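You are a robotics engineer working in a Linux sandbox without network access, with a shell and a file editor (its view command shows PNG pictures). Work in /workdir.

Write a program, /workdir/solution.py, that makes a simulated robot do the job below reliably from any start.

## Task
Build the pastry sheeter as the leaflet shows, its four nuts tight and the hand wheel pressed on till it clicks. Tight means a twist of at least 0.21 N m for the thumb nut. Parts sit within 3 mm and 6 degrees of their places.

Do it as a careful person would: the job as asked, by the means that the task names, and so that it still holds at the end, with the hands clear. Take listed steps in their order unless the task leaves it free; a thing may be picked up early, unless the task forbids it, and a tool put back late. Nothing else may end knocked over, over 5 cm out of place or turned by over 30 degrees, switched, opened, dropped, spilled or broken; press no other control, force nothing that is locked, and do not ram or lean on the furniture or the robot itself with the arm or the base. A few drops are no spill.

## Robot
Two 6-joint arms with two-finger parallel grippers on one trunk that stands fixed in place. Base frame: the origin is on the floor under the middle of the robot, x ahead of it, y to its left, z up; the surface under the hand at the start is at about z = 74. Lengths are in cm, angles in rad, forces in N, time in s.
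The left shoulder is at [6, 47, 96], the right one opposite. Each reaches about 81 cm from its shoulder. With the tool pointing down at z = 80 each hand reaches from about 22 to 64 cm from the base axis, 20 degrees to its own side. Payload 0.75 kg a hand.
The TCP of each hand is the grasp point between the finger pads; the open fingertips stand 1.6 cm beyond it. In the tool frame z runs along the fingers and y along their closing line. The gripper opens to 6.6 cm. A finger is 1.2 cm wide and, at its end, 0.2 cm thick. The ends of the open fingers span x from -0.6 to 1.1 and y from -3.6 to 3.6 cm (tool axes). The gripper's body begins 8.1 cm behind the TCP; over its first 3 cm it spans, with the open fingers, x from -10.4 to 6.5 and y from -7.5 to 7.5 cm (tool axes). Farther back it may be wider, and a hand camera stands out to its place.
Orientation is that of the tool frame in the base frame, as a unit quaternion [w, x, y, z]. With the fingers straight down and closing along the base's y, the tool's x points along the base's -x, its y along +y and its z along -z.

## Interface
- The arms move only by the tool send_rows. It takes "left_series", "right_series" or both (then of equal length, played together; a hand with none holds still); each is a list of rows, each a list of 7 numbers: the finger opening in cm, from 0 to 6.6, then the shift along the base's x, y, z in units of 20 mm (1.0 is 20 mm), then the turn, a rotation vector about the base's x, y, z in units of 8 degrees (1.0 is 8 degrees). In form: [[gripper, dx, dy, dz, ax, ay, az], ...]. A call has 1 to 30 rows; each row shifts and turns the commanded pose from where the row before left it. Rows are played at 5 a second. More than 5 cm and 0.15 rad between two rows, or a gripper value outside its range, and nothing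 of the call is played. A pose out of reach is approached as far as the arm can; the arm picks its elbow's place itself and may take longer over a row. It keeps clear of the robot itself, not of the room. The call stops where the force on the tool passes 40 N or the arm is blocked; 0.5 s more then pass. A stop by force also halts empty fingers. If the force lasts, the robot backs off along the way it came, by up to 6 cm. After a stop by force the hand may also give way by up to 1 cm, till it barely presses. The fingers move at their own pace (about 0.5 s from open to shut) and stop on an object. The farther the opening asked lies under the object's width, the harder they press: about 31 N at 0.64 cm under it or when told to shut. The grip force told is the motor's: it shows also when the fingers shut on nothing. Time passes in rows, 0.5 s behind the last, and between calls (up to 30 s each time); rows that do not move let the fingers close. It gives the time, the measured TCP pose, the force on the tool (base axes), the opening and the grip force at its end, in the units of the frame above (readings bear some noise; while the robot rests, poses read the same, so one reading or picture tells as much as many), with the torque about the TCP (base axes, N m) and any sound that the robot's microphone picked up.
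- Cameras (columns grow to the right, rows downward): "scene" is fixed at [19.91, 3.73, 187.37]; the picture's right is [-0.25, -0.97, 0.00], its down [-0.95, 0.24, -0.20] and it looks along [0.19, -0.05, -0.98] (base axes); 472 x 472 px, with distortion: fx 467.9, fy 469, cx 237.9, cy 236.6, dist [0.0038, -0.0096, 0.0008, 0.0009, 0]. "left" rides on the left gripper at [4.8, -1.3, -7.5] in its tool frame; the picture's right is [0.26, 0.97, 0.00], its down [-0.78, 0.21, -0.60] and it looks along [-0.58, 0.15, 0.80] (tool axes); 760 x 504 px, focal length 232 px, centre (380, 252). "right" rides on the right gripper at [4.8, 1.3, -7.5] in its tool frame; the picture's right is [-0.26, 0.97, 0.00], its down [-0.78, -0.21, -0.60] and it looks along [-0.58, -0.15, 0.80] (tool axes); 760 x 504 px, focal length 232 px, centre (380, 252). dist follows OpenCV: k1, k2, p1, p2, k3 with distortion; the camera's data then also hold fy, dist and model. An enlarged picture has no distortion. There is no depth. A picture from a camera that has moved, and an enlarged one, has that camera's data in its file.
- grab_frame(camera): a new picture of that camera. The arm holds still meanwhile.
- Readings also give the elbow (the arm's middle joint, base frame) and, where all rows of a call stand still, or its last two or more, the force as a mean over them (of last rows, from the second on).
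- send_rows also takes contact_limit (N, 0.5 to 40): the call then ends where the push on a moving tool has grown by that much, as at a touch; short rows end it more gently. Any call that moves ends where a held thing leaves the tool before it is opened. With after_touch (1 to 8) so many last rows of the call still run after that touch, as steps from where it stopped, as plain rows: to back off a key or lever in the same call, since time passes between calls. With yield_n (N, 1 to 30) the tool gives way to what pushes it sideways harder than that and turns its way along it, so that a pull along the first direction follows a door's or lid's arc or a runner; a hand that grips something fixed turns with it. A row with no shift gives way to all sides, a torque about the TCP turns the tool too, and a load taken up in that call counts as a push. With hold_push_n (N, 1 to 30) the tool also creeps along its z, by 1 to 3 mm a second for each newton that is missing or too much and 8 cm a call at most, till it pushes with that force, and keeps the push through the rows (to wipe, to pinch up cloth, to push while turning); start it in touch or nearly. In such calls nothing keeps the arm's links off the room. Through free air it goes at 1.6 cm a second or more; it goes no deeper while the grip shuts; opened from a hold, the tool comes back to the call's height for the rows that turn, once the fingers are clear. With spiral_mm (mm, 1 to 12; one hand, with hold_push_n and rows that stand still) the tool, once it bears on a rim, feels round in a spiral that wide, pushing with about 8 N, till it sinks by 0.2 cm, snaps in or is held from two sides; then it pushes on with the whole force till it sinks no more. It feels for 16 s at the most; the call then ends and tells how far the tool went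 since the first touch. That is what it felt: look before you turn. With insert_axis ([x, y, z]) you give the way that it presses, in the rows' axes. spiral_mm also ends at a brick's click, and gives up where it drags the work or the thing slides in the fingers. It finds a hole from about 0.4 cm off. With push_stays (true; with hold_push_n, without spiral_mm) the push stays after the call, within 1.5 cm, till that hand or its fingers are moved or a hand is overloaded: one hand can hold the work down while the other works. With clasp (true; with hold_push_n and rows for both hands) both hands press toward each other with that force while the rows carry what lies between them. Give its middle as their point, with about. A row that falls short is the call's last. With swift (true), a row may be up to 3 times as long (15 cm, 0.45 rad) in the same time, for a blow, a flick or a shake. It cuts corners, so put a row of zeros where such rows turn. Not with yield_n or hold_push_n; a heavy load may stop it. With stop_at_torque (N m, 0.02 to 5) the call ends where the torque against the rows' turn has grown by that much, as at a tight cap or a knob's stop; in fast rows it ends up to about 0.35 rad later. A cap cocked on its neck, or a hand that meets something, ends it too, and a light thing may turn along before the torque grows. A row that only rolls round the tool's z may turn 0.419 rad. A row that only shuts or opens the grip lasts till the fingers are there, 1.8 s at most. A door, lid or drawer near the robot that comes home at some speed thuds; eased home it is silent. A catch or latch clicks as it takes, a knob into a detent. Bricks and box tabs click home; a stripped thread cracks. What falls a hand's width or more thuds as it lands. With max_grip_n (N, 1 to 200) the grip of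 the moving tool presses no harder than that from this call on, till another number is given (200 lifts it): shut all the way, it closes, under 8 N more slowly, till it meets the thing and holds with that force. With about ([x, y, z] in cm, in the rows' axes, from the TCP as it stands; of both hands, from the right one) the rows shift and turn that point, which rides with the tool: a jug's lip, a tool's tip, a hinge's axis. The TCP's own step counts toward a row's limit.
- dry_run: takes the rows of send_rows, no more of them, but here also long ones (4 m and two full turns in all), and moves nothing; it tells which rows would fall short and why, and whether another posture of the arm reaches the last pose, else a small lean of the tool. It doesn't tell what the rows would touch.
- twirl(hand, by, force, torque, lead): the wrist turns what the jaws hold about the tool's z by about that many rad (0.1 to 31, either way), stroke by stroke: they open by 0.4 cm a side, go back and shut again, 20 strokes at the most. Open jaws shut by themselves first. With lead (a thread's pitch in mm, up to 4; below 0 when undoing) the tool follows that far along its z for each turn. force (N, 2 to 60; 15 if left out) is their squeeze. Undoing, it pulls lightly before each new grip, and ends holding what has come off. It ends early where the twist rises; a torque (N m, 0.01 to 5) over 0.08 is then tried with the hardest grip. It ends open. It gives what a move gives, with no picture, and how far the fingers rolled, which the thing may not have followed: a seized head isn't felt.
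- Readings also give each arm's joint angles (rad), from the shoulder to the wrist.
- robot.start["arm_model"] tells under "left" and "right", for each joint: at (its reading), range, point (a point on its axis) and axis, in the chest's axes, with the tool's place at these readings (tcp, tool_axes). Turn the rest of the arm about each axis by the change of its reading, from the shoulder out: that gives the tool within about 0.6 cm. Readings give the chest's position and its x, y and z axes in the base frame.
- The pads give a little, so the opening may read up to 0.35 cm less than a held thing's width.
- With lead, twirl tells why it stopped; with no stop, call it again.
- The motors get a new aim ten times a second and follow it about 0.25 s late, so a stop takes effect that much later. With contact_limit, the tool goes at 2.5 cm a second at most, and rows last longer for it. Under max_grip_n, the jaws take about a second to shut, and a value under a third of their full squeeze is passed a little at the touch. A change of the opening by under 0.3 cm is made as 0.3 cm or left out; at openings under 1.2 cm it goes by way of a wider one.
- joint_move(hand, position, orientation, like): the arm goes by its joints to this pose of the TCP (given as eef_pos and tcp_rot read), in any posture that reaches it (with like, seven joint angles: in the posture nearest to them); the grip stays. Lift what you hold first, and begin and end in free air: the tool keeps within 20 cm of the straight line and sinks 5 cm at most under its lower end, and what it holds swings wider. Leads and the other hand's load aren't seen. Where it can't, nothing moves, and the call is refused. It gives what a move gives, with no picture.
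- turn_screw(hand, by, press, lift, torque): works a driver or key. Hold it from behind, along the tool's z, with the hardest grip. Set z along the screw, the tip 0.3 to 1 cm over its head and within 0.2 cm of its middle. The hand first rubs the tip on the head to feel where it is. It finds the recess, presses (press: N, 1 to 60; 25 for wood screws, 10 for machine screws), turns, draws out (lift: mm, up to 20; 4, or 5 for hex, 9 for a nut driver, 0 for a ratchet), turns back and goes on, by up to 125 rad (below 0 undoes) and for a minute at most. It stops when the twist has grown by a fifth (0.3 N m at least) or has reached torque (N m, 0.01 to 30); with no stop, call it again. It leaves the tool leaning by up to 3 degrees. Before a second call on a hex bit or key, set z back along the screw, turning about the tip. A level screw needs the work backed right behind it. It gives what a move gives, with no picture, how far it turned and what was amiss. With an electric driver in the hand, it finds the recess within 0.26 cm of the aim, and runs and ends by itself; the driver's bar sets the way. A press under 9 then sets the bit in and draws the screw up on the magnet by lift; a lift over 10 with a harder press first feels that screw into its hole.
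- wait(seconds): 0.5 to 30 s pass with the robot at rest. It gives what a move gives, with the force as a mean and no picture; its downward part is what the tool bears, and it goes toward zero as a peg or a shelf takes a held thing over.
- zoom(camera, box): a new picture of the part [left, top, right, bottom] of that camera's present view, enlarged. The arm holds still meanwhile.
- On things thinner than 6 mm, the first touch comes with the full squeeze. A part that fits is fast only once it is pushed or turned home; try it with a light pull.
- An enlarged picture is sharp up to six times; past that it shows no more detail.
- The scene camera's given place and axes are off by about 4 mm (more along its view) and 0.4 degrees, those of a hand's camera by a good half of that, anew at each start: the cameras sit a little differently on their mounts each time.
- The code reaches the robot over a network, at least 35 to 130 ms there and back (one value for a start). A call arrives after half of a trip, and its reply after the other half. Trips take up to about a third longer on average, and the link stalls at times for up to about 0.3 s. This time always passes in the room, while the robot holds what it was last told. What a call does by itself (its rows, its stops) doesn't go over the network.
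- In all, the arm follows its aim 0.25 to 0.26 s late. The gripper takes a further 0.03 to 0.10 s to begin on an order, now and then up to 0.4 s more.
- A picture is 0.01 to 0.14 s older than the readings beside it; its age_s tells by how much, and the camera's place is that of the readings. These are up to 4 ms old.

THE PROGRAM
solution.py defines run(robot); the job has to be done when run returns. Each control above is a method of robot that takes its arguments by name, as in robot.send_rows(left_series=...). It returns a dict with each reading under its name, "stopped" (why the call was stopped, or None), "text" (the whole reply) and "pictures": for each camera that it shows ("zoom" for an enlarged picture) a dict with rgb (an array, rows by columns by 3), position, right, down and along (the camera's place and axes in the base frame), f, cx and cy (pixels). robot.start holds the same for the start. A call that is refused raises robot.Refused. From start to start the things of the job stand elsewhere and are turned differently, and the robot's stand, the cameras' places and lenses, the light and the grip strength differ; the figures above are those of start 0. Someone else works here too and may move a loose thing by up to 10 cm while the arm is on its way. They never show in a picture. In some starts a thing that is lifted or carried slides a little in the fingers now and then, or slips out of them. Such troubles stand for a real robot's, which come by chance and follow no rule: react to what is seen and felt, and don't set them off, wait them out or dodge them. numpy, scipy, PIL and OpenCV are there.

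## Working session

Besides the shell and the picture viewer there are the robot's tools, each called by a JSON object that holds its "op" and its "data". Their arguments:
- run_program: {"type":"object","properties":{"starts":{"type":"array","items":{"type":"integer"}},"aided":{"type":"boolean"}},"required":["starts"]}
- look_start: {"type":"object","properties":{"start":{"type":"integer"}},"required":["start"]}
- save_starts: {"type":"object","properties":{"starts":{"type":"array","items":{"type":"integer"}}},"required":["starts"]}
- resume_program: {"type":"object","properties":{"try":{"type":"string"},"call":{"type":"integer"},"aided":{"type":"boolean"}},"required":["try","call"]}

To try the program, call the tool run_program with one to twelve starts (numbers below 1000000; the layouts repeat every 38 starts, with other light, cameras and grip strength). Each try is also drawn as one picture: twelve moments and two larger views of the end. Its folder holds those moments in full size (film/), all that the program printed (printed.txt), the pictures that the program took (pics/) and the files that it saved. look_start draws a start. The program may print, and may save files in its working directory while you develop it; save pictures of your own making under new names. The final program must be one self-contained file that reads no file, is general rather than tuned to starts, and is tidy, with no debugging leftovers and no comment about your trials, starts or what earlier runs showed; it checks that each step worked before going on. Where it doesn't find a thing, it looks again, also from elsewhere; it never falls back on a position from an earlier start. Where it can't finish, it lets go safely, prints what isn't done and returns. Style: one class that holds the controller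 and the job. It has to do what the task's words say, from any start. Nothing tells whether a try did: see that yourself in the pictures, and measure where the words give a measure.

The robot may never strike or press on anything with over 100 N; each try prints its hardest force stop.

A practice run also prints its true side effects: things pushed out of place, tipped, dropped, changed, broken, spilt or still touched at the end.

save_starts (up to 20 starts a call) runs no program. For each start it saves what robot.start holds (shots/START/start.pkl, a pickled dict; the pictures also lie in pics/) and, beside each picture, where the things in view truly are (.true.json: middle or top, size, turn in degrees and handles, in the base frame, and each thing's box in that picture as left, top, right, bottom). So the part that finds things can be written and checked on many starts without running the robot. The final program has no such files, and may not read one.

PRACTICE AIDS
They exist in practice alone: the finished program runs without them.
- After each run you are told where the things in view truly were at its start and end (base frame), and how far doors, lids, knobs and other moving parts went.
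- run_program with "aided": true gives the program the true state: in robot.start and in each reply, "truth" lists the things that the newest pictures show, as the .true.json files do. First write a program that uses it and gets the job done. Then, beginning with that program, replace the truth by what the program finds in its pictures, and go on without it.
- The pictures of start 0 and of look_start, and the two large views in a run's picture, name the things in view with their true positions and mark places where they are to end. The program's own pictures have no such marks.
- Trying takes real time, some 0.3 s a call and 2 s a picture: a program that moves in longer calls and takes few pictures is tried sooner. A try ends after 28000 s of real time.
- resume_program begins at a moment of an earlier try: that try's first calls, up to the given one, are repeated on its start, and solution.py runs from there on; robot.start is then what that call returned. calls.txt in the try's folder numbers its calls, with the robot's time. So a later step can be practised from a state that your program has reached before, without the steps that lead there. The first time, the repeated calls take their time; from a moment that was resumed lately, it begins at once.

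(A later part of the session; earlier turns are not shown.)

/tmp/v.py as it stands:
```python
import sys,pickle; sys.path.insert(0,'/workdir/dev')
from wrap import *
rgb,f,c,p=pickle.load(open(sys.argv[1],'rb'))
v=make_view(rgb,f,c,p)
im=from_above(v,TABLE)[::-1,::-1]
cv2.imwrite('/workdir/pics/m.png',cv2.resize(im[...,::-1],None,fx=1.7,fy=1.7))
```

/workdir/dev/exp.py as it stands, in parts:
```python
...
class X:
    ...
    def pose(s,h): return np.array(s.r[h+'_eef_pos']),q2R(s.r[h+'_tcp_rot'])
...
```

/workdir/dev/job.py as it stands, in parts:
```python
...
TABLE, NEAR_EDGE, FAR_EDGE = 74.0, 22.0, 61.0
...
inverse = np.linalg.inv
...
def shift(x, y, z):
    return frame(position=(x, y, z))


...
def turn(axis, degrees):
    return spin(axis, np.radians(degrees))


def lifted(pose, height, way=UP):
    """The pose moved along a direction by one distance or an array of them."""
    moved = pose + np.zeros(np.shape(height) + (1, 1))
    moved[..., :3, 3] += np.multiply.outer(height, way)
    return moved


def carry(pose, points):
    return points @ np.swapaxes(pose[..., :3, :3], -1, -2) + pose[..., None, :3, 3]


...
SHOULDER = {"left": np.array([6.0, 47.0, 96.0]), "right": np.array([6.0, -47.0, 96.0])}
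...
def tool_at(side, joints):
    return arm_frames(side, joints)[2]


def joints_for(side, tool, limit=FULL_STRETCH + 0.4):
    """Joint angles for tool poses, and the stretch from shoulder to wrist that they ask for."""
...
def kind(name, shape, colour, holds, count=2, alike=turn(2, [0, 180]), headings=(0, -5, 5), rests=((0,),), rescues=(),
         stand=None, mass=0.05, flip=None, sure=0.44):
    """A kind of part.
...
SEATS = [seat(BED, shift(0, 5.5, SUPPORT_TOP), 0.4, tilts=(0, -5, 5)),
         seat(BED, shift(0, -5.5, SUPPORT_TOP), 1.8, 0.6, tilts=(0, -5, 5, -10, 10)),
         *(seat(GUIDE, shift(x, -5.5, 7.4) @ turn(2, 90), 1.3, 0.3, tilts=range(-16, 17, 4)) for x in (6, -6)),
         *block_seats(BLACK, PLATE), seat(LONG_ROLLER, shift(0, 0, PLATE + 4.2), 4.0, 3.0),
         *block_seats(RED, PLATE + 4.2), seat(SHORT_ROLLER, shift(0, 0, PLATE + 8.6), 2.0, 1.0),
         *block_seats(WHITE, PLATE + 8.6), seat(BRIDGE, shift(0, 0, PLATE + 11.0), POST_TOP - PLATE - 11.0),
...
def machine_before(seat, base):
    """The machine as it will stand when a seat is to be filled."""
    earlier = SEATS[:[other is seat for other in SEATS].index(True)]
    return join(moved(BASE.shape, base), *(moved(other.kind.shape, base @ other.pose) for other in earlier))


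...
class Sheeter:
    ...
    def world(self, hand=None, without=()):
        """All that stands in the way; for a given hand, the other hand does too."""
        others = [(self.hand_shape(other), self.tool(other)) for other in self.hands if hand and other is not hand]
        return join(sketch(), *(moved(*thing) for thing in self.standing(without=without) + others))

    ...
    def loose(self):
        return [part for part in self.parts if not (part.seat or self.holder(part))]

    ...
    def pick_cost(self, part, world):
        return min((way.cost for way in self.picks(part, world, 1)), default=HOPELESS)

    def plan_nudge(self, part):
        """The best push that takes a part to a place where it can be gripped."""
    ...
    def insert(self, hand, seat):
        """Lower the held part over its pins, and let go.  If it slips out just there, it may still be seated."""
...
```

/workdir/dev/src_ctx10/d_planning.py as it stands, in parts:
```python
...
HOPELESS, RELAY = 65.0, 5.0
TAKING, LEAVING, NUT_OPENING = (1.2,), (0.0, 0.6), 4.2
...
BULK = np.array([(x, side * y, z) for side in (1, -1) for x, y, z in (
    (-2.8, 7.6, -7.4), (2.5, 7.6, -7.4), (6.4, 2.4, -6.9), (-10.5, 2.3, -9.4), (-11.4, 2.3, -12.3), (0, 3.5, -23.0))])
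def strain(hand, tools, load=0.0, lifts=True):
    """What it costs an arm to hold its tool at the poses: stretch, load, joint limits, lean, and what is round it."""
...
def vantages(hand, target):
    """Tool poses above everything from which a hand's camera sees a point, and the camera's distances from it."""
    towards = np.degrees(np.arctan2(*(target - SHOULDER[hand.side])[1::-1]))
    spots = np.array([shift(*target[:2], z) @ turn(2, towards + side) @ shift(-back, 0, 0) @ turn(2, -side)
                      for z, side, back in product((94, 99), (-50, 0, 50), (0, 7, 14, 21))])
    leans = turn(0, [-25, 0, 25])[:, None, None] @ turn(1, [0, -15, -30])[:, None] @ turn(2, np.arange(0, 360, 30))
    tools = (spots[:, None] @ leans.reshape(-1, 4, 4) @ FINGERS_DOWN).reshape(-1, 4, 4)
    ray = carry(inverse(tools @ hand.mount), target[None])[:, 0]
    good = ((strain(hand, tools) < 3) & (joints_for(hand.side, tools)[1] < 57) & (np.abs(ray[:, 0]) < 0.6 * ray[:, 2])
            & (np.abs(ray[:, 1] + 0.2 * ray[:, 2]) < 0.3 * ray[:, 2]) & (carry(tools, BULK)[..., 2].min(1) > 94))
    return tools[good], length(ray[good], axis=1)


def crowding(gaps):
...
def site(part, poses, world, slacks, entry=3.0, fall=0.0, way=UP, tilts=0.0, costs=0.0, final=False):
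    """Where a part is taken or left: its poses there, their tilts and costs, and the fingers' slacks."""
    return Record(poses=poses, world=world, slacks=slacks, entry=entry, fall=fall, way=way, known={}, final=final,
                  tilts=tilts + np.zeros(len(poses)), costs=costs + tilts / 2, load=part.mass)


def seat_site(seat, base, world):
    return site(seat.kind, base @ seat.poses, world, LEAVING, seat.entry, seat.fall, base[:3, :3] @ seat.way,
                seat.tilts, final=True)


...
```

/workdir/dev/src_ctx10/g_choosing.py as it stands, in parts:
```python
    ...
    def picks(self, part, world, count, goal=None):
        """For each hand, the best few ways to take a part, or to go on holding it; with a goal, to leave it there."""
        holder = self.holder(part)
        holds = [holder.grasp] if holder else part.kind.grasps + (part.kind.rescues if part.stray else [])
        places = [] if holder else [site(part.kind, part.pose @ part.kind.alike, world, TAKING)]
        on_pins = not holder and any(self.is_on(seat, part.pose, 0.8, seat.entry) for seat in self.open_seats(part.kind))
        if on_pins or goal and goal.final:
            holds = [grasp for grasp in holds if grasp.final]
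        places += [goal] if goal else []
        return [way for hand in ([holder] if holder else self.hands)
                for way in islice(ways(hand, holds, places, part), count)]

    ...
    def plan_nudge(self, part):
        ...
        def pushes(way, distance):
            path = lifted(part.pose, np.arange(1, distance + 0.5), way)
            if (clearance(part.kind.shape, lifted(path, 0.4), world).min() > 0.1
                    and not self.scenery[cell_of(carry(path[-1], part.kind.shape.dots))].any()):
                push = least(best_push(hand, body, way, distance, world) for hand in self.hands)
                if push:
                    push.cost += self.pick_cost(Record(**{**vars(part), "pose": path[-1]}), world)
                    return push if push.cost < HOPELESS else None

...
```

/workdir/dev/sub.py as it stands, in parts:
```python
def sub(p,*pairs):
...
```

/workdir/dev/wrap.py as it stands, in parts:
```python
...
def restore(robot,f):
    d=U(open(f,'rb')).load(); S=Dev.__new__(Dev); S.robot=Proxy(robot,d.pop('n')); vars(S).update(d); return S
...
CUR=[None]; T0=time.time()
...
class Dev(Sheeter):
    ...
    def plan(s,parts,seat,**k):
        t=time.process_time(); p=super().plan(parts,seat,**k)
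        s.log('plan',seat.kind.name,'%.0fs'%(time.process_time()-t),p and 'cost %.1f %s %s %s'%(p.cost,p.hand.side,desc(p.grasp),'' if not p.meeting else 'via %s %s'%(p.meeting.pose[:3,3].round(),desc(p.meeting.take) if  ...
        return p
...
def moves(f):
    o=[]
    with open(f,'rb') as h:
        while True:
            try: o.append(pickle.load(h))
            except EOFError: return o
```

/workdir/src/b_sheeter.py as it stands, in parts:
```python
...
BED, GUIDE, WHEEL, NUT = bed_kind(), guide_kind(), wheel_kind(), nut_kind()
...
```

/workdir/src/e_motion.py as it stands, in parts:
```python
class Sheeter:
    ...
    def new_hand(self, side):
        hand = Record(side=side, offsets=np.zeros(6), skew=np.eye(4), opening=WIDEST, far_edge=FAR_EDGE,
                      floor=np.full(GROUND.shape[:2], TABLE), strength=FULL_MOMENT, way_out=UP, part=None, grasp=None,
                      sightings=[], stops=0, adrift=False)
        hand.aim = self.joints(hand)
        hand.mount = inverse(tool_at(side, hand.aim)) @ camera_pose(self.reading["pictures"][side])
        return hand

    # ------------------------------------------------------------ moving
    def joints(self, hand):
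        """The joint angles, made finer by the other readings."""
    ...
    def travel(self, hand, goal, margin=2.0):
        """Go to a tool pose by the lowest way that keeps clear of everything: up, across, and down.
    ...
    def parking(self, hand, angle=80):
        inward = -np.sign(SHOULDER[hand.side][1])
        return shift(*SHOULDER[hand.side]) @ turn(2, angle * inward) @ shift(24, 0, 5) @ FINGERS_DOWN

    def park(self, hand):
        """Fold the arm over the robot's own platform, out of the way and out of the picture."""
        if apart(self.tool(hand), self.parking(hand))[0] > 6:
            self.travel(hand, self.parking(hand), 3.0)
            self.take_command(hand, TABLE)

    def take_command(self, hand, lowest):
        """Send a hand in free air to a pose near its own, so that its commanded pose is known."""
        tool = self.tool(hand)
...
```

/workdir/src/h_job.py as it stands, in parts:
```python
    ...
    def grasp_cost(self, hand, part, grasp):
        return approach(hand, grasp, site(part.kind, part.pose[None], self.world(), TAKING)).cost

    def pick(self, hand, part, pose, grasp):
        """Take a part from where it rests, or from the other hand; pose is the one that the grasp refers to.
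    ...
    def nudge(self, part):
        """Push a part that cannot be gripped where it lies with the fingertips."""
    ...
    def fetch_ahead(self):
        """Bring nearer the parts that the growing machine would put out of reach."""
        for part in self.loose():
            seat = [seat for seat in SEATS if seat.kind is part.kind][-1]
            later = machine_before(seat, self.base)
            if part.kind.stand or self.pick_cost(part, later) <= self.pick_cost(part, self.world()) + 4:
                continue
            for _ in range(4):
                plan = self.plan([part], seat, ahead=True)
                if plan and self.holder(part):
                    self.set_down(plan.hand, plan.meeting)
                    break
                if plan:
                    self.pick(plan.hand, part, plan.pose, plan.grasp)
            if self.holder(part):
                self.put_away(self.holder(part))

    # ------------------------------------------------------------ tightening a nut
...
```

```bash
cd /workdir && export OMP_NUM_THREADS=1 OPENBLAS_NUM_THREADS=1 && cat > /tmp/a.py <<'E'
import sys; sys.path.insert(0,'/workdir/dev')
from wrap import *
class R: start=None; Refused=KeyError
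S=restore(R,'runs/050_start3/state_0064_surveyed.pkl')
for p in S.loose():
    seat=[s for s in SEATS if s.kind is p.kind][-1]
    print(p.kind.name,p.pose[:3,3].round(1),'yaw %.0f'%np.degrees(np.arctan2(*p.pose[1::-1,0])),'%.1f %.1f'%(S.pick_cost(p,S.world()),S.pick_cost(p,machine_before(seat,S.base))),p.doubt)
M=moves('runs/050_start3/moves.pkl')
for m in M:
    if m['n'] in (433,613,793,973): print(m['n'],m['side'],m['who'],tool_at(m['side'],m['q'])[:3,3].round(1),tool_at(m['side'],m['q0'])[:3,3].round(1),tool_at(m['side'],m['aims'][-1])[:3,3].round(1))
E
python3 /tmp/a.py; python3 /tmp/v.py runs/050_start3/scene_0064.pkl
```

```text
bridge plate [ 42.2 -28.4  74. ] yaw 93 0.9 0.0 0.0
dough bed [45.7 31.3 75.2] yaw 90 1.6 0.2 0.0
dough bed [54.9 31.4 75.2] yaw 90 1.6 0.2 0.0
short-axle roller [34.8 35.3 77. ] yaw 89 0.4 0.0 0.0
long-axle roller [27.1 35.2 77. ] yaw -91 0.6 0.1 0.0
hand wheel [ 51.9 -22.7  74. ] yaw -86 0.7 0.0 0.0
red block [ 28.4 -27.6  74. ] yaw -0 1.1 0.0 0.0
red block [ 25.9 -23.6  74. ] yaw 1 1.3 0.0 0.0
black block [ 30.  -14.7  74. ] yaw 134 0.9 0.0 0.0
black block [ 63.6 -15.2  74. ] yaw 41 2.2 1.2 0.0
white block [ 32.1 -37.   74. ] yaw 175 0.9 0.4 0.0
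white block [27.  -1.3 74. ] yaw 8 0.9 0.3 0.0
dough guide [ 63.4 -26.4  74. ] yaw 98 2.8 2.8 0.0
dough guide [59.7  5.2 74. ] yaw 86 12.3 14.7 0.0
thumb nut [24.4  9.9 74. ] yaw 5 1.3 1.3 0.0
thumb nut [29.   4.2 74. ] yaw 0 0.9 1.3 0.0
thumb nut [33.9 20.1 74. ] yaw -5 0.9 0.9 0.0
thumb nut [46.9 20.9 74. ] yaw -5 0.9 0.9 0.0
433 right ['send', 'follow', 'travel', 'look_from_above'] [ 20.4  14.6 103.3] [ 19.7  11.1 108.7] [20.6 15.9 94. ]
613 right ['send', 'follow', 'travel', 'look_from_above'] [ 20.5  15.7 102.1] [ 19.8  11.  108.6] [20.6 15.9 94. ]
793 right ['send', 'follow', 'travel', 'look_from_above'] [ 20.4  14.8 103.1] [ 19.6  11.  108.7] [20.6 15.9 94. ]
973 right ['send', 'follow', 'travel', 'look_from_above'] [ 20.6  15.7 102.3] [ 19.7  11.  108.7] [20.6 15.9 94. ][ WARN:0@1.379] global loadsave.cpp:1063 imwrite_ Unsupported depth image for selected encoder is fallbacked to CV_8U.
```

View /workdir/pics/m.png

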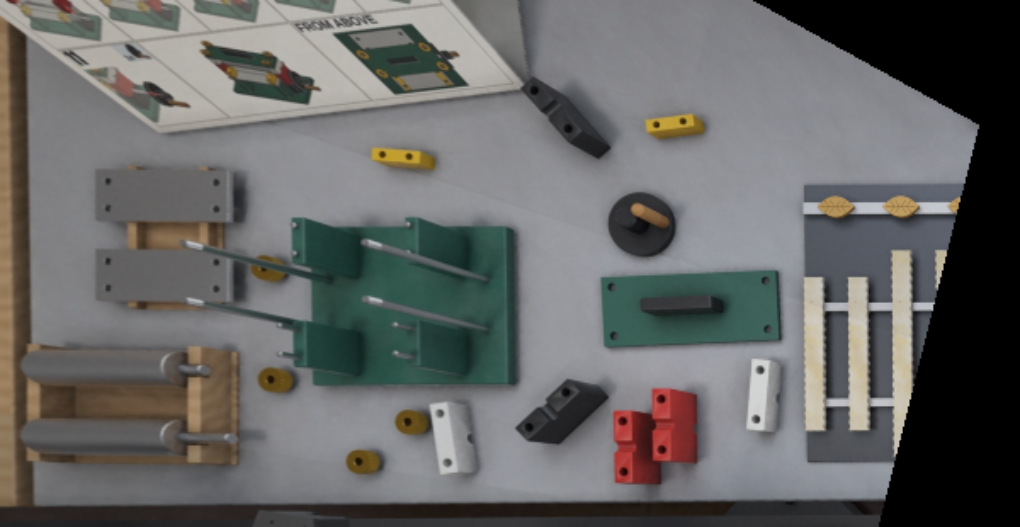

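```bash
cd /workdir && export OMP_NUM_THREADS=1 OPENBLAS_NUM_THREADS=1 && cat > /tmp/a.py <<'E'
import sys; sys.path.insert(0,'/workdir/dev')
from wrap import *
class R: start=None; Refused=KeyError
S=restore(R,'runs/050_start3/state_0064_surveyed.pkl'); CUR[0]=S
p=[p for p in S.loose() if p.kind is GUIDE][1]
seat=[s for s in SEATS if s.kind is p.kind][-1]
for xy in ((59.7,5.2),(58.8,3.3),(59,3),(58,3),(58,1),(60,1),(60,-1)):
    p.pose=shift(*xy,74)@turn(2,86)
    print(xy,'%.1f %.1f'%(S.pick_cost(p,S.world()),S.pick_cost(p,machine_before(seat,S.base))))
    S.plan([p],seat,ahead=True)
    t=time.time(); n=S.plan_nudge(p); print('nudge',n and (n.cost,n.hand.side,n.way,n.distance),time.time()-t)
E
python3 /tmp/a.py; sed -n 1,183p src/b_sheeter.py | head -150
```

```text
(59.7, 5.2) 12.3 14.5
64 m0 plan dough guide 1s cost 21.0 left +0.0/+36~ via [51. 44. 74.] table
nudge (np.float64(22.949033801939727), 'left', array([-0.5 , -0.87,  0.  ]), 4) 2.024589776992798
(58.8, 3.3) 12.1 15.5
64 m0 plan dough guide 1s cost 21.1 left +0.0/+39~ via [41. 22. 74.] table
nudge (np.float64(26.77487174427813), 'left', array([-0.5 , -0.87,  0.  ]), 4) 2.430804491043091
(59, 3) 12.8 15.8
64 m0 plan dough guide 1s cost 22.0 left +0.0/+40~ via [51. 48. 74.] table
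nudge (np.float64(28.061422953507353), 'left', array([-0.5 , -0.87,  0.  ]), 4) 2.066004991531372
(58, 3) 11.9 21.7
64 m0 plan dough guide 1s cost 20.6 left +0.0/+34~ via [44. 46. 74.] table
nudge (np.float64(26.813760337759597), 'left', array([-0.5 , -0.87,  0.  ]), 4) 2.9869284629821777
(58, 1) 13.1 65.0
64 m0 plan dough guide 1s cost 22.6 left +0.0/+44~ via [54. 46. 74.] table
nudge (np.float64(32.12891435727234), 'left', array([-0., -1.,  0.]), 4) 2.891005516052246
(60, 1) 15.8 65.0
64 m0 plan dough guide 1s cost 25.6 left -0.0/+45~ via [52. 46. 74.] table
nudge (np.float64(30.05715465950827), 'left', array([-0., -1.,  0.]), 4) 1.3398723602294922
(60, -1) 15.8 20.0
64 m0 plan dough guide 1s cost 27.8 right -0.0/+45~ via [25. 17. 74.] table
nudge (np.float64(28.28926190376516), 'right', array([0., 1., 0.]), 4) 1.5702149868011475


# ---------------------------------------------------------------- the sheeter

PLATE, SUPPORT_TOP, THREAD_FOOT, POST_TOP = 1.3, 6.9, 12.9, 14.25
THREAD_LENGTH, PITCH = 0.75, 0.125
FINE_LEANS = range(-50, 51, 5)
POSTS = list(product((8.8, -8.8), (2.8, -2.8)))


def sheeter_base():
    """The base; its feed side, with the long pegs, is towards -y and its hand wheel towards +x."""
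    pieces = [box((-10.95, 10.95), (-8.95, 8.95), (0, PLATE))]
    for x, y in POSTS:
        pieces += [rod((x, y, 0), 2, 0.395, (PLATE, POST_TOP - 0.1), (0, 0)), ring((x, y, POST_TOP), 2, 0.29)]
    for x, (y, top) in product((6.0, -6.0), ((-5.5, 8.7), (5.5, 7.3))):
        pieces.append(box((x - 0.67, x + 0.67), (y - 2.47, y + 2.47), (PLATE, SUPPORT_TOP - 0.03)))
        for peg in (y - 1.5, y + 1.5):
            pieces += [rod((x, peg, 0), 2, 0.29, (SUPPORT_TOP, top - 0.1), (0, 0), 2),
                       ring((x, peg, top), 2, 0.22, weight=2)]
    return join(*pieces)


def hand_wheel():
    return join(rod((0, 0, 0), 2, 3.6, (0, 0.78)), ring((0, 0, 0), 2, 0.63),
                rod((0, 0, 0), 2, 1.2, (0.78, 2.8), (None, 0)), ring((0, 0, 3.0), 2, 1.0),
                rod((2.7, 0, 0), 2, 0.7, (0.78, 4.8), (None, 0), 2), ring((2.7, 0, 5.1), 2, 0.4))


def thumb_nut():
    return join(rod((0, 0, 0), 2, 1.385, (0.51, 1.5), (1.365, 1.353)), ring((0, 0, 1.5), 2, 0.48, weight=2),
                rod((0, 0, 0), 2, 0.78, (0, 0.51), (None, 0), 0.3), ring((0, 0, 0), 2, 0.46))


def grasps(points, width, yaws=(0, 180), leans=range(-50, 51, 10), heft=0.1):
    """Tool poses in a part's frame that put the pads on the points, leaning about the closing line."""
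    return [Record(pose=shift(*point) @ turn(2, yaw) @ turn(1, lean) @ FINGERS_DOWN @ shift(*-PAD), width=width,
                   cost=heft * point[0] ** 2, square=None, final=True, sink=0.0)
            for point, yaw, lean in product(points, yaws, leans)]


def fingertip_level(tool, opening):
    return carry(tool, gripper(opening).corners[-64:])[:, 2].min()


def askew(holds, tilts=range(-24, 25, 8), yaws=range(-42, 43, 14)):
    """Grasps that meet a part at an angle.  They reach farther, but only serve to bring it nearer."""
    turned = []
    for grasp, tilt, yaw in product(holds, tilts, yaws):
        pad, angle = carry(grasp.pose, PAD[None])[0], np.radians(np.hypot(tilt, yaw))
        slant = to_pose(np.r_[np.radians(tilt) * np.cross(grasp.pose[:3, 1], UP), pad])
        pose = slant @ turn(2, yaw) @ shift(*-pad) @ grasp.pose
        width = round(min(grasp.width / np.cos(angle) + 2 * np.tan(angle), WIDEST), 1)
        rise = min(fingertip_level(grasp.pose, width), 0.3) - fingertip_level(pose, min(width + 1.2, WIDEST))
        if angle and rise < 0.9:
            turned.append(Record(pose=lifted(pose, max(rise, 0)), width=width, square=grasp.pose, final=False,
                                 cost=grasp.cost + 2 + (tilt / 10) ** 2 + abs(yaw) / 12, sink=0.0))
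    return turned


def lying(shape, roll, pitch=0):
    """The pose in which a shape rests with its middle over the origin, rolled about its length or stood on end."""
    turned = turn(1, pitch) @ turn(0, roll)
    corners = carry(turned, shape.corners)
    return shift(*-corners[:16, :2].mean(0), -corners[:, 2].min()) @ turned


def fallen(stance, holds):
    """Grasps, given for a part as it lies in a stance, that only serve to set it down anew."""
    back = inverse(stance)
    return [Record(**{**vars(grasp), "pose": back @ grasp.pose, "final": False,
                      "square": None if grasp.square is None else back @ grasp.square}) for grasp in holds]


def kind(name, shape, colour, holds, count=2, alike=turn(2, [0, 180]), headings=(0, -5, 5), rests=((0,),), rescues=(),
         stand=None, mass=0.05, flip=None, sure=0.44):
    """A kind of part.

    alike are the turns that leave it the same; headings and flip leave only its outline the same.  Its first stance
    is the one in which it is laid out; rescues are further grasps for when it has fallen.  A close fit is trusted
    from the score sure on.
    """
    stances = [shift(0, 0, -stand.corners[:, 2].min())] if stand else []
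    return Record(name=name, shape=shape, colour=colour, grasps=holds, count=count, alike=alike, headings=headings,
                  stances=stances + [lying(shape, *rest) for rest in rests], rescues=list(rescues), stand=stand,
                  mass=mass, flip=flip, sure=sure)


def block_kind(colour, height, grooves):
    shape = bearing_block(height, grooves)
    points = [(x, 0, height - 1.0) for x in (-3.2, -1.6, 0, 1.6, 3.2)]
    holds = grasps(points, 2.0, leans=FINE_LEANS) + askew(grasps(points[1:4:2], 2.0))
    across = grasps([(x, 0, 1.3) for x in (-3, -1.6, 1.6, 3)], height)
    across += askew(grasps([(0, 0, 1.3)], height), (-14, 0, 14), (-14, 0, 14))
    rests = [(0,), (90,), (0, 90)] + [(-90,), (180,)] * (len(grooves) == 1)
    return kind(colour + " block", shape, colour, holds, rests=rests, flip=lying(shape, 180) if len(grooves) == 1 else None,
                rescues=fallen(lying(shape, 90), across) + fallen(lying(shape, 180), holds))


def roller_kind(name, stub):
    cradle = join(*(slab((x - 0.7, x + 0.7), (-3.8, 3.8), (-3.0, 0.8)) for x in (8.4, -8.4)))
    ends = (0,) if stub > 9.8 else (0, 180)
    alike = np.array([turn(2, end) @ turn(0, roll) for end in ends for roll in range(0, 360, 10)])
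    holds = grasps([(x, 0, 0.25) for x in (-3, -1.5, 0, 1.5, 3)], 4.0, heft=0.4)
    return kind(name, roller(stub), "steel", holds, 1, alike, stand=cradle, mass=0.3,
                flip=turn(2, 180) if stub > 9.8 else None, sure=0.4)


def bed_kind():
    """A bed that lies flat on the table is pinched with the fingertips sunk down to the table."""
    holds = grasps([(x, 0, 0.35) for x in (-6, -5.25, -4.5, -3, -1.5, 0, 1.5, 3, 4.5, 5.25, 6)], 5.8, heft=0.25)
    for grasp in grasps([(x, 0, 0) for x in (-1.5, 0, 1.5)], 5.8, heft=0.5):
        pose = lifted(grasp.pose, 0.4 - fingertip_level(grasp.pose, 5.8))
        holds.append(Record(**{**vars(grasp), "pose": pose, "sink": 0.4, "cost": grasp.cost + 3 + 20 * pose[0, 2] ** 2}))
    rack = join(slab((-4.8, 4.8), (-4.5, 4.5), (-1.15, -0.7)),
                *(slab((x - 0.7, x + 0.7), (-4.5, 4.5), (-1.15, 0)) for x in (4, -4)))
    return kind("dough bed", drilled((14.8, 5.8, 0.5), list(product((6, -6), (1.5, -1.5))), 0.38), "steel", holds,
                stand=rack, mass=0.1, sure=0.52)


def guide_kind():
    shape = drilled((5.4, 1.4, 1.8), [(1.5, 0), (-1.5, 0)], 0.38)
    ends = grasps([(0, 0, 1.2)], 5.4, (90, 270), FINE_LEANS)
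    holds = grasps([(x, 0, 1.2) for x in (-2, -1, 0, 1, 2)], 1.4, leans=FINE_LEANS) + ends
    holds += askew(grasps([(0, 0, 1.2)], 1.4, leans=FINE_LEANS), yaws=range(-56, 57, 14))
    across = grasps([(0, 0, 1.15)], 1.8)
    rescues = across + askew(across) + grasps([(0, -0.35, 1.15)], 5.4, (90, 270))
    return kind("dough guide", shape, "yellow", holds, rests=[(0,), (90,)], rescues=fallen(lying(shape, 90), rescues))


def wheel_kind():
    rescues = [grasp for stance in turn(0, 90) @ turn(2, np.arange(-225, 46, 30))
               for grasp in fallen(stance, grasps([(0, -0.39, 2.8)], 0.78, leans=(-30, 0, 30)))]
    holds = grasps([(0, 0, 2.0)], 2.35, range(0, 360, 15))
    holds += askew(grasps([(0, 0, 2.1)], 2.35, range(0, 360, 30)), (-20, -10, 10, 20), (0,))
    holds += fallen(np.eye(4), grasps([(2.7, 0, 3.9)], 1.4, range(0, 360, 20), heft=0.8))
    return kind("hand wheel", hand_wheel(), "black", holds, 1, turn(2, [0]), range(0, 360, 12), [(0,), (180,)], rescues,
                mass=0.1, sure=0.36)


def nut_kind():
    shape, holds = thumb_nut(), grasps([(0, 0, 1.15)], 2.75, (0,), FINE_LEANS)
    rescues = (fallen(lying(shape, 180), holds) + fallen(lying(shape, 0, 90), grasps([(0, 0, 1.4)], 2.75))
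               + fallen(lying(shape, 90), grasps([(0, 0.25, 1.4)], 1.5)))
    return kind("thumb nut", shape, "yellow", holds, 4, turn(2, np.arange(0, 360, 15)), rests=[(0,), (90,), (180,)],
                rescues=rescues, mass=0.0, flip=shift(0, 0, 2.01) @ turn(0, 180))


BASE = kind("base", sheeter_base(), "green", [], 1, turn(2, [0]), (0, 180))
BRIDGE = kind("bridge plate", join(drilled((20.0, 8.0, 0.6), POSTS, 0.48), box((-3.9, 3.9), (-0.75, 0.75), (0.6, 3.0))),
```

```bash
cd /workdir && grep -l "other arm" runs/*/log.txt; grep -ho "Trouble: .*" runs/04[0-9]*/log.txt runs/050*/log.txt | sed 's/row [0-9]*/row/; s/at [0-9]* N//' | cut -c1-170 | sort | uniq -c | sort -rn | head -40
```

```text
runs/016_start5/log.txt
runs/050_start3/log.txt
     13 Trouble: the long-axle roller is not where it was
      9 Trouble: the hand wheel does not click
      8 Trouble: stopped in row (left hand): the force on the tool passed its limit  (the readings are from after the stop); the commanded pose is now the measured one
      7 Trouble: the dough guide is not where it was
      6 Trouble: the white block is out of reach
      6 Trouble: injected
      5 Trouble: the white block is not where it was
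      5 Trouble: the long-axle roller is out of reach
      5 Trouble: the black block is not where it was
      4 Trouble: the dough guide is out of reach
      4 Trouble: the black block was not between the fingers
      4 Trouble: stopped in row (right hand): the force on the tool passed its limit  (the readings are from after the stop); the commanded pose is now the measured one
      3 Trouble: the long-axle roller was not between the fingers
      3 Trouble: the black block is out of reach
      2 Trouble: the white block was not between the fingers
      2 Trouble: the thumb nut has missed its pins
      2 Trouble: the fingers do not get round the white block
      2 Trouble: the black block is not to be seen on its seat
      2 Trouble: stopped in row (right hand): the held thing left the tool; the commanded pose is now the measured one
      2 Trouble: stopped in row (right hand): the force on the tool passed its limit  (the readings are from after the stop) (hand on the other arm); the commanded pose is now th
      2 Trouble: stopped in row (left hand): the held thing left the tool; the commanded pose is now the measured one
      2 Trouble: stopped in row (left hand): the force on the tool passed its limit  (the readings are from after the stop) (hand on the other arm); the commanded pose is now the
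      1 Trouble: the thumb nut is not where it was
      1 Trouble: the short-axle roller is not where it was
      1 Trouble: the long-axle roller does not get to its place
      1 Trouble: the hand wheel is not where it was
      1 Trouble: the fingers do not get round the thumb nut
      1 Trouble: the fingers do not get round the black block
      1 Trouble: the bridge plate does not go on
      1 Trouble: the black block does not go on
```

```bash
cd /workdir && cp -r src dev/src_ctx11 && cat dev/sub.py && cat > /tmp/e.py <<'E'
import sys; sys.path.insert(0,'/workdir/dev')
from sub import sub
sub('d_planning.py',
('''    ray = carry(inverse(tools @ hand.mount), target[None])[:, 0]
    good = ((strain(hand, tools) < 3) & (joints_for(hand.side, tools)[1] < 57) & (np.abs(ray[:, 0]) < 0.6 * ray[:, 2])
            & (np.abs(ray[:, 1] + 0.2 * ray[:, 2]) < 0.3 * ray[:, 2]) & (carry(tools, BULK)[..., 2].min(1) > 94))
''','''    ray = carry(inverse(tools @ hand.mount), target[None])[:, 0]
    x, y, z = carry(tools, BULK).T
    off_the_other_hand = (x > 26) | (y * np.sign(SHOULDER[hand.side][1]) > -5)
    good = ((strain(hand, tools) < 3) & (joints_for(hand.side, tools)[1] < 57) & (np.abs(ray[:, 0]) < 0.6 * ray[:, 2])
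            & (np.abs(ray[:, 1] + 0.2 * ray[:, 2]) < 0.3 * ray[:, 2]) & ((z > 94) & off_the_other_hand).all(0))
'''),
('''def seat_site(seat, base, world):''','''def surfaced(part):
    """A part's pose, raised if it was measured as reaching into the table."""
    return lifted(part.pose, max(TABLE - carry(part.pose, part.kind.shape.corners)[:, 2].min(), 0))


def seat_site(seat, base, world):'''))
sub('g_choosing.py',
("[site(part.kind, part.pose @ part.kind.alike, world, TAKING)]","[site(part.kind, surfaced(part) @ part.kind.alike, world, TAKING)]"),
("path = lifted(part.pose, np.arange(1, distance + 0.5), way)","path = lifted(surfaced(part), np.arange(1, distance + 0.5), way)"))
sub('h_job.py',
("site(part.kind, part.pose[None], self.world(), TAKING)).cost","site(part.kind, surfaced(part)[None], self.world(), TAKING)).cost"),
('''            later = machine_before(seat, self.base)
            if part.kind.stand or self.pick_cost(part, later) <= self.pick_cost(part, self.world()) + 4:
                continue
''','''            now, later = (self.pick_cost(part, world) for world in (self.world(), machine_before(seat, self.base)))
            if part.kind.stand or part.doubt > 2 or later <= min(now + 4, 10):
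                continue
'''),
('''                if plan:
                    self.pick(plan.hand, part, plan.pose, plan.grasp)
''','''                if plan:
                    self.pick(plan.hand, part, plan.pose, plan.grasp)
                elif self.pick_cost(part, self.world()) >= HOPELESS and self.plan_nudge(part):
                    self.nudge(part)
'''))
sub('e_motion.py',
('''                hand.aim = self.joints(hand)
                raise RuntimeError(self.reading["stopped"] or''','''                hand.aim = self.joints(hand)
                for each in self.hands:
                    each.adrift = True
                raise RuntimeError(self.reading["stopped"] or'''),
('''            self.travel(hand, self.parking(hand), 3.0)
            self.take_command(hand, TABLE)
''','''            self.travel(hand, self.parking(hand), 3.0)
            hand.adrift = True
        if hand.adrift:
            self.take_command(hand, TABLE)
'''))
E
python3 /tmp/e.py && ./mk.sh && export OMP_NUM_THREADS=1 OPENBLAS_NUM_THREADS=1 && cd dev && time SHOW=14 python3 mock.py 3 11 12 13 18 36
```

```text
def sub(p,*pairs):
    p='/workdir/src/'+p if '/' not in p else p
    s=open(p).read()
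    for a,b in pairs:
        if isinstance(a,tuple):
            i=s.index(a[0]); j=s.index(a[1],i) if a[1] else len(s); s=s[:i]+b+s[j:]
        else:
            assert a in s,(p,a); s=s.replace(a,b)
    open(p,'w').write(s)
3 ok 22s 127M (42,2)-90: ahead c20 l+0.0/+40* >T(49,48)
11 ok 27s 125M (47,2)-91: ahead c22 r+0.0/+38~ >T(33,-7) | 13thnu c15 r+0.0/+15 STROKE20/2.3
12 ok 47s 135M (42,-16)-87: 0dobe c19 l-6.0/+20 >Ar+0.0/+30 9s | 1dobe c19 l-6.0/+20 >Ar+0.0/+30 | 6loro c14 r+1.5/-30 | 9shro c15 l+1.5/-0 >Ar+1.5/-10 11s
13 ok 43s 134M (43,-8)-87: 0dobe c19 l+6.0/-20 >Ar+0.0/-30 10s | 6loro c19 l-1.5/+20 >Ar+1.5/-20 | 15thnu c15 l+0.0/-20 STROKE30/2.3
18 ok 30s 135M (42,4)-92: ahead c22 l-0.0/+37~ >T(43,22) 10s
36 ok 27s 134M (45,-3)-88: ahead c22 r+1.6/+33~ >T(25,3) | 0dobe c19 l+0.0/-30 tilt5 | 5blbl c15 r+0.0/+5 >T(23,-5) l+0.0/+10 | 6loro c16 l-1.5/+20 | 15thnu c15 l+0.0/-20 STROKE20/2.5
real	1m40.732s
user	3m11.870s
sys	0m4.706s
```

```bash
cd /workdir && awk 'length>120 {print FILENAME":"FNR": "$0}' src/*.py; sed -n 1,150p src/a_geometry.py; sed -n 150,190p src/b_sheeter.py
```

```text
src/b_sheeter.py:96:     return kind(colour + " block", shape, colour, holds, rests=rests, flip=lying(shape, 180) if len(grooves) == 1 else None,
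src/b_sheeter.py:114:         holds.append(Record(**{**vars(grasp), "pose": pose, "sink": 0.4, "cost": grasp.cost + 3 + 20 * pose[0, 2] ** 2}))
src/c_vision.py:252:     return make_view(view.rgb + share[..., None] * (other_view.rgb - view.rgb), view.focal, view.centre + 0.5, view.pose)
src/d_planning.py:25:             + np.interp(moment - SAFE_MOMENT, (-1, 5), (0, 6)) + lifts * np.interp(moment - hand.strength, (-1, 0), (0, 40))
src/d_planning.py:192:     poses = poses[(strain(giver, poses @ give.pose) < 12) & (length(poses[:, :3, 3] - SHOULDER[taker.side], axis=1) < 72)]
src/e_motion.py:121:         goals = np.array([nudged(goal, step) for step in np.linspace(0, np.r_[0.04 * axis / length(axis), -0.4 * UP], 30)])
src/f_looking.py:52:         things = [(other.kind.shape, other.pose) for other in self.parts if other is not part and not self.holder(other)]
src/f_looking.py:115:         return aside < play and -0.3 < local[2, 3] < height and level and (seat.kind is not LONG_ROLLER or local[0, 0] > 0)
src/f_looking.py:129:             found.score = found.score * np.interp(shown.mean(), (0.3, 0.7), (0.5, 1)) - perched * (0.04 if lost else 0.2)
src/f_looking.py:253:         self.scenery = cv2.morphologyEx(np.pad(other, 60, "edge"), cv2.MORPH_OPEN, np.ones((61, 61)))[60:-60, 60:-60] > 0
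src/g_choosing.py:35:         on_pins = not holder and any(self.is_on(seat, part.pose, 0.8, seat.entry) for seat in self.open_seats(part.kind))
src/h_job.py:50:         for span, tilts, margin in ((0.9, [0, -7, 7], 0.04), (2.5, range(-35, 36, 7), 0), (2.5, range(-98, 99, 7), -0.06)):
"""Builds the pastry sheeter with both arms.

Every part is an edge model that is fitted to the pictures.  The arms calibrate
themselves on the sheeter's base, and each grasp, hand-over and insertion is
chosen for reach and clearance.  Lengths are in cm, poses are 4 x 4 matrices.
"""
import heapq
import re
from contextlib import suppress
from functools import lru_cache
from itertools import islice, product
from types import SimpleNamespace as Record

import cv2
import numpy as np
from scipy.optimize import least_squares
from scipy.spatial import ConvexHull
from scipy.spatial.transform import Rotation

TABLE, NEAR_EDGE, FAR_EDGE = 74.0, 22.0, 61.0
WORK_AREA = ((17.0, 79.0), (-66.0, 54.0))
UP = np.array([0.0, 0.0, 1.0])
inverse = np.linalg.inv
length = np.linalg.norm


# ---------------------------------------------------------------- poses

def frame(rotation=np.eye(3), position=(0, 0, 0)):
    pose = np.eye(4)
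    pose[:3, :3], pose[:3, 3] = rotation, position
    return pose


def shift(x, y, z):
    return frame(position=(x, y, z))


def spin(axis, angle):
    """Turn about axis 0, 1 or 2 by one angle or an array of them, in rad."""
    pose = np.tile(np.eye(4), np.shape(angle) + (1, 1))
    i, j = (axis + 1) % 3, (axis + 2) % 3
    pose[..., i, i] = pose[..., j, j] = np.cos(angle)
    pose[..., j, i], pose[..., i, j] = np.sin(angle), -np.sin(angle)
    return pose


def turn(axis, degrees):
    return spin(axis, np.radians(degrees))


def lifted(pose, height, way=UP):
    """The pose moved along a direction by one distance or an array of them."""
    moved = pose + np.zeros(np.shape(height) + (1, 1))
    moved[..., :3, 3] += np.multiply.outer(height, way)
    return moved


def carry(pose, points):
    return points @ np.swapaxes(pose[..., :3, :3], -1, -2) + pose[..., None, :3, 3]


def to_vector(pose):
    return np.r_[Rotation.from_matrix(pose[:3, :3]).as_rotvec(), pose[:3, 3]]


def to_pose(vector):
    return frame(Rotation.from_rotvec(vector[:3]).as_matrix(), vector[3:])


def apart(a, b):
    """Distance and angle (degrees) between two poses."""
    step = to_vector(inverse(a) @ b)
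    return length(step[3:]), np.degrees(length(step[:3]))


def pointing_down(direction):
    """The smallest turn that makes a direction point down."""
    axis = np.cross(direction, -UP) + (1e-9, 0, 0)
    return to_pose(np.r_[axis / length(axis) * np.arctan2(length(axis), -direction[2]), 0, 0, 0])


def upright(pose, height):
    """The level pose with the same heading, at the given height."""
    return shift(*pose[:2, 3], height) @ spin(2, np.arctan2(pose[1, 0], pose[0, 0]))


# ---------------------------------------------------------------- the arms

SHOULDER = {"left": np.array([6.0, 47.0, 96.0]), "right": np.array([6.0, -47.0, 96.0])}
JOINT_SIGNS = {"left": np.array([-1, 1, 1, -1, 1, -1]), "right": np.ones(6)}
UPPER_ARM, FOREARM, HAND_LENGTH = (5.955, 0.0, 30.0), 30.0, 19.98
JOINT_LIMITS = np.array([[-2.0, -1.2, 0.5, -2.6, 0.3, -2.95], [2.0, 1.2, 2.9, 2.6, 2.1, 2.95]])
JOINT_LEVERS = np.array([50.0, 50.0, 35.0, 20.0, 20.0, 8.0])
ARM_ERRORS = np.r_[np.radians([1.5, 1.5, 1.5, 4, 4, 4, 0.3, 0.3, 0.3]), 0.25, 0.25, 0.25]  # joints, camera mount
STIFFNESS = np.array([155, 196, 196, 90, 90, 30])  # N m per rad
FULL_STRETCH, SAFE_MOMENT, FULL_MOMENT = 59.2, 32.3, 36.5
FINGERS_DOWN = turn(1, 180)
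PAD = np.array([0.25, 0.0, 0.9])
WIDEST = 6.6


def arm_frames(side, joints):
    """Poses of the elbow, the wrist and the tool."""
    q = np.moveaxis(joints, -1, 0)
    elbow = shift(*SHOULDER[side]) @ spin(2, q[0]) @ spin(1, q[1]) @ shift(*UPPER_ARM)
    wrist = elbow @ spin(1, q[2]) @ shift(0, 0, FOREARM) @ spin(2, q[3]) @ spin(1, q[4])
    return elbow, wrist, wrist @ spin(2, q[5]) @ shift(0, 0, HAND_LENGTH)


def tool_at(side, joints):
    return arm_frames(side, joints)[2]


def joints_for(side, tool, limit=FULL_STRETCH + 0.4):
    """Joint angles for tool poses, and the stretch from shoulder to wrist that they ask for."""
    x, y, z = np.moveaxis(tool[..., :3, 3] - HAND_LENGTH * tool[..., :3, 2] - SHOULDER[side], -1, 0)
    upper, crook = length(UPPER_ARM), np.arctan2(UPPER_ARM[0], UPPER_ARM[2])
    waist, stretch = np.arctan2(y, x), np.sqrt(x * x + y * y + z * z)
    bend = np.arccos((np.clip(stretch, 5, limit) ** 2 - upper ** 2 - FOREARM ** 2) / (2 * upper * FOREARM))
    pitch = np.arctan2(np.hypot(x, y), z) - np.arctan2(FOREARM * np.sin(bend), upper + FOREARM * np.cos(bend))
    rest = spin(1, -pitch - bend) @ spin(2, -waist) @ tool
    joints = (waist, pitch - crook, bend + crook, np.arctan2(rest[..., 1, 2], rest[..., 0, 2]),
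              np.arccos(np.clip(rest[..., 2, 2], -1, 1)), np.arctan2(rest[..., 2, 1], -rest[..., 2, 0]))
    return np.stack(joints, -1), stretch


def moments(joints, load):
    """How hard the arm's weight and a load bear on the shoulder and the elbow, as their sag in mrad."""
    q = np.moveaxis(joints, -1, 0)
    elbow = UPPER_ARM[0] * np.cos(q[1]) + UPPER_ARM[2] * np.sin(q[1])
    forearm = FOREARM * np.sin(q[1] + q[2])
    hand = HAND_LENGTH * (np.sin(q[1] + q[2]) * np.cos(q[4]) + np.cos(q[1] + q[2]) * np.sin(q[4]) * np.cos(q[3]))
    return (0.30 * elbow + 0.25 * (elbow + forearm) + (0.09 + 0.5 * load) * (elbow + forearm + hand),
            0.14 * forearm + (0.05 + 0.5 * load) * (forearm + hand))


def joint_play(joints, load):
    """Middle and half width of the band in which a joint's command may lie without moving it."""
    on_shoulder, on_elbow = moments(joints, load)
    middle = np.array([0, -on_shoulder, -on_elbow, 0, 0, 0])
    half = np.array([2.8, 8 + 0.5 * abs(on_shoulder), 4.5 + 0.6 * abs(on_elbow), 3.5, 4.5, 2.5])
    return middle / 1000, half / 1000


# ---------------------------------------------------------------- shapes

def sketch(**fields):
    """A shape: visible edges (points, tangents, radii, weights) and convex solids (planes, corners, dots)."""
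    empty = dict(points=(0, 3), tangents=(0, 3), radii=(0,), weights=(0,),
BRIDGE = kind("bridge plate", join(drilled((20.0, 8.0, 0.6), POSTS, 0.48), box((-3.9, 3.9), (-0.75, 0.75), (0.6, 3.0))),
              "green", grasps([(x, 0, 1.8) for x in (-2.4, -1.2, 0, 1.2, 2.4)], 1.5, heft=0.4), 1, mass=0.2)
BED, GUIDE, WHEEL, NUT = bed_kind(), guide_kind(), wheel_kind(), nut_kind()
LONG_ROLLER, SHORT_ROLLER = roller_kind("long-axle roller", 12.8), roller_kind("short-axle roller", 9.8)
BLACK, RED, WHITE = block_kind("black", 4.2, [4.2]), block_kind("red", 4.4, [0, 4.4]), block_kind("white", 2.4, [0])
KINDS = (BASE, BRIDGE, BED, LONG_ROLLER, SHORT_ROLLER, WHEEL, RED, BLACK, WHITE, GUIDE, NUT)


def seat(part, pose, entry, fall=0.0, way=UP, free=None, tilts=(0,)):
    """A part's place on the base.

    It meets its pins entry before it and may be let go up to fall before it.  Where the arm does not reach otherwise,
    it may be set on the pins at one of the tilts, and then rights itself.
    """
    turns = part.alike if free is None else free
    slants = shift(0, 0, 0.15) @ turn(0, tilts) @ shift(0, 0, -0.15)
    return Record(kind=part, pose=pose, entry=entry, fall=fall, way=np.array(way, float),
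                  poses=(pose @ slants[:, None] @ turns).reshape(-1, 4, 4), tilts=np.repeat(np.abs(tilts), len(turns)))


def block_seats(part, level):
    return [seat(part, shift(x, 0, level) @ turn(2, 90), POST_TOP - level, min(4.0, THREAD_FOOT - level - 0.6))
            for x in (8.8, -8.8)]


SEATS = [seat(BED, shift(0, 5.5, SUPPORT_TOP), 0.4, tilts=(0, -5, 5)),
         seat(BED, shift(0, -5.5, SUPPORT_TOP), 1.8, 0.6, tilts=(0, -5, 5, -10, 10)),
         *(seat(GUIDE, shift(x, -5.5, 7.4) @ turn(2, 90), 1.3, 0.3, tilts=range(-16, 17, 4)) for x in (6, -6)),
         *block_seats(BLACK, PLATE), seat(LONG_ROLLER, shift(0, 0, PLATE + 4.2), 4.0, 3.0),
         *block_seats(RED, PLATE + 4.2), seat(SHORT_ROLLER, shift(0, 0, PLATE + 8.6), 2.0, 1.0),
         *block_seats(WHITE, PLATE + 8.6), seat(BRIDGE, shift(0, 0, PLATE + 11.0), POST_TOP - PLATE - 11.0),
         *(seat(NUT, shift(x, y, THREAD_FOOT + THREAD_LENGTH), 0.6) for x, y in POSTS),
         seat(WHEEL, shift(10.8, 0, PLATE + 4.2) @ turn(1, 90), 2.0, way=(1, 0, 0),
              free=turn(2, np.arange(0, 360, 15)))]
```

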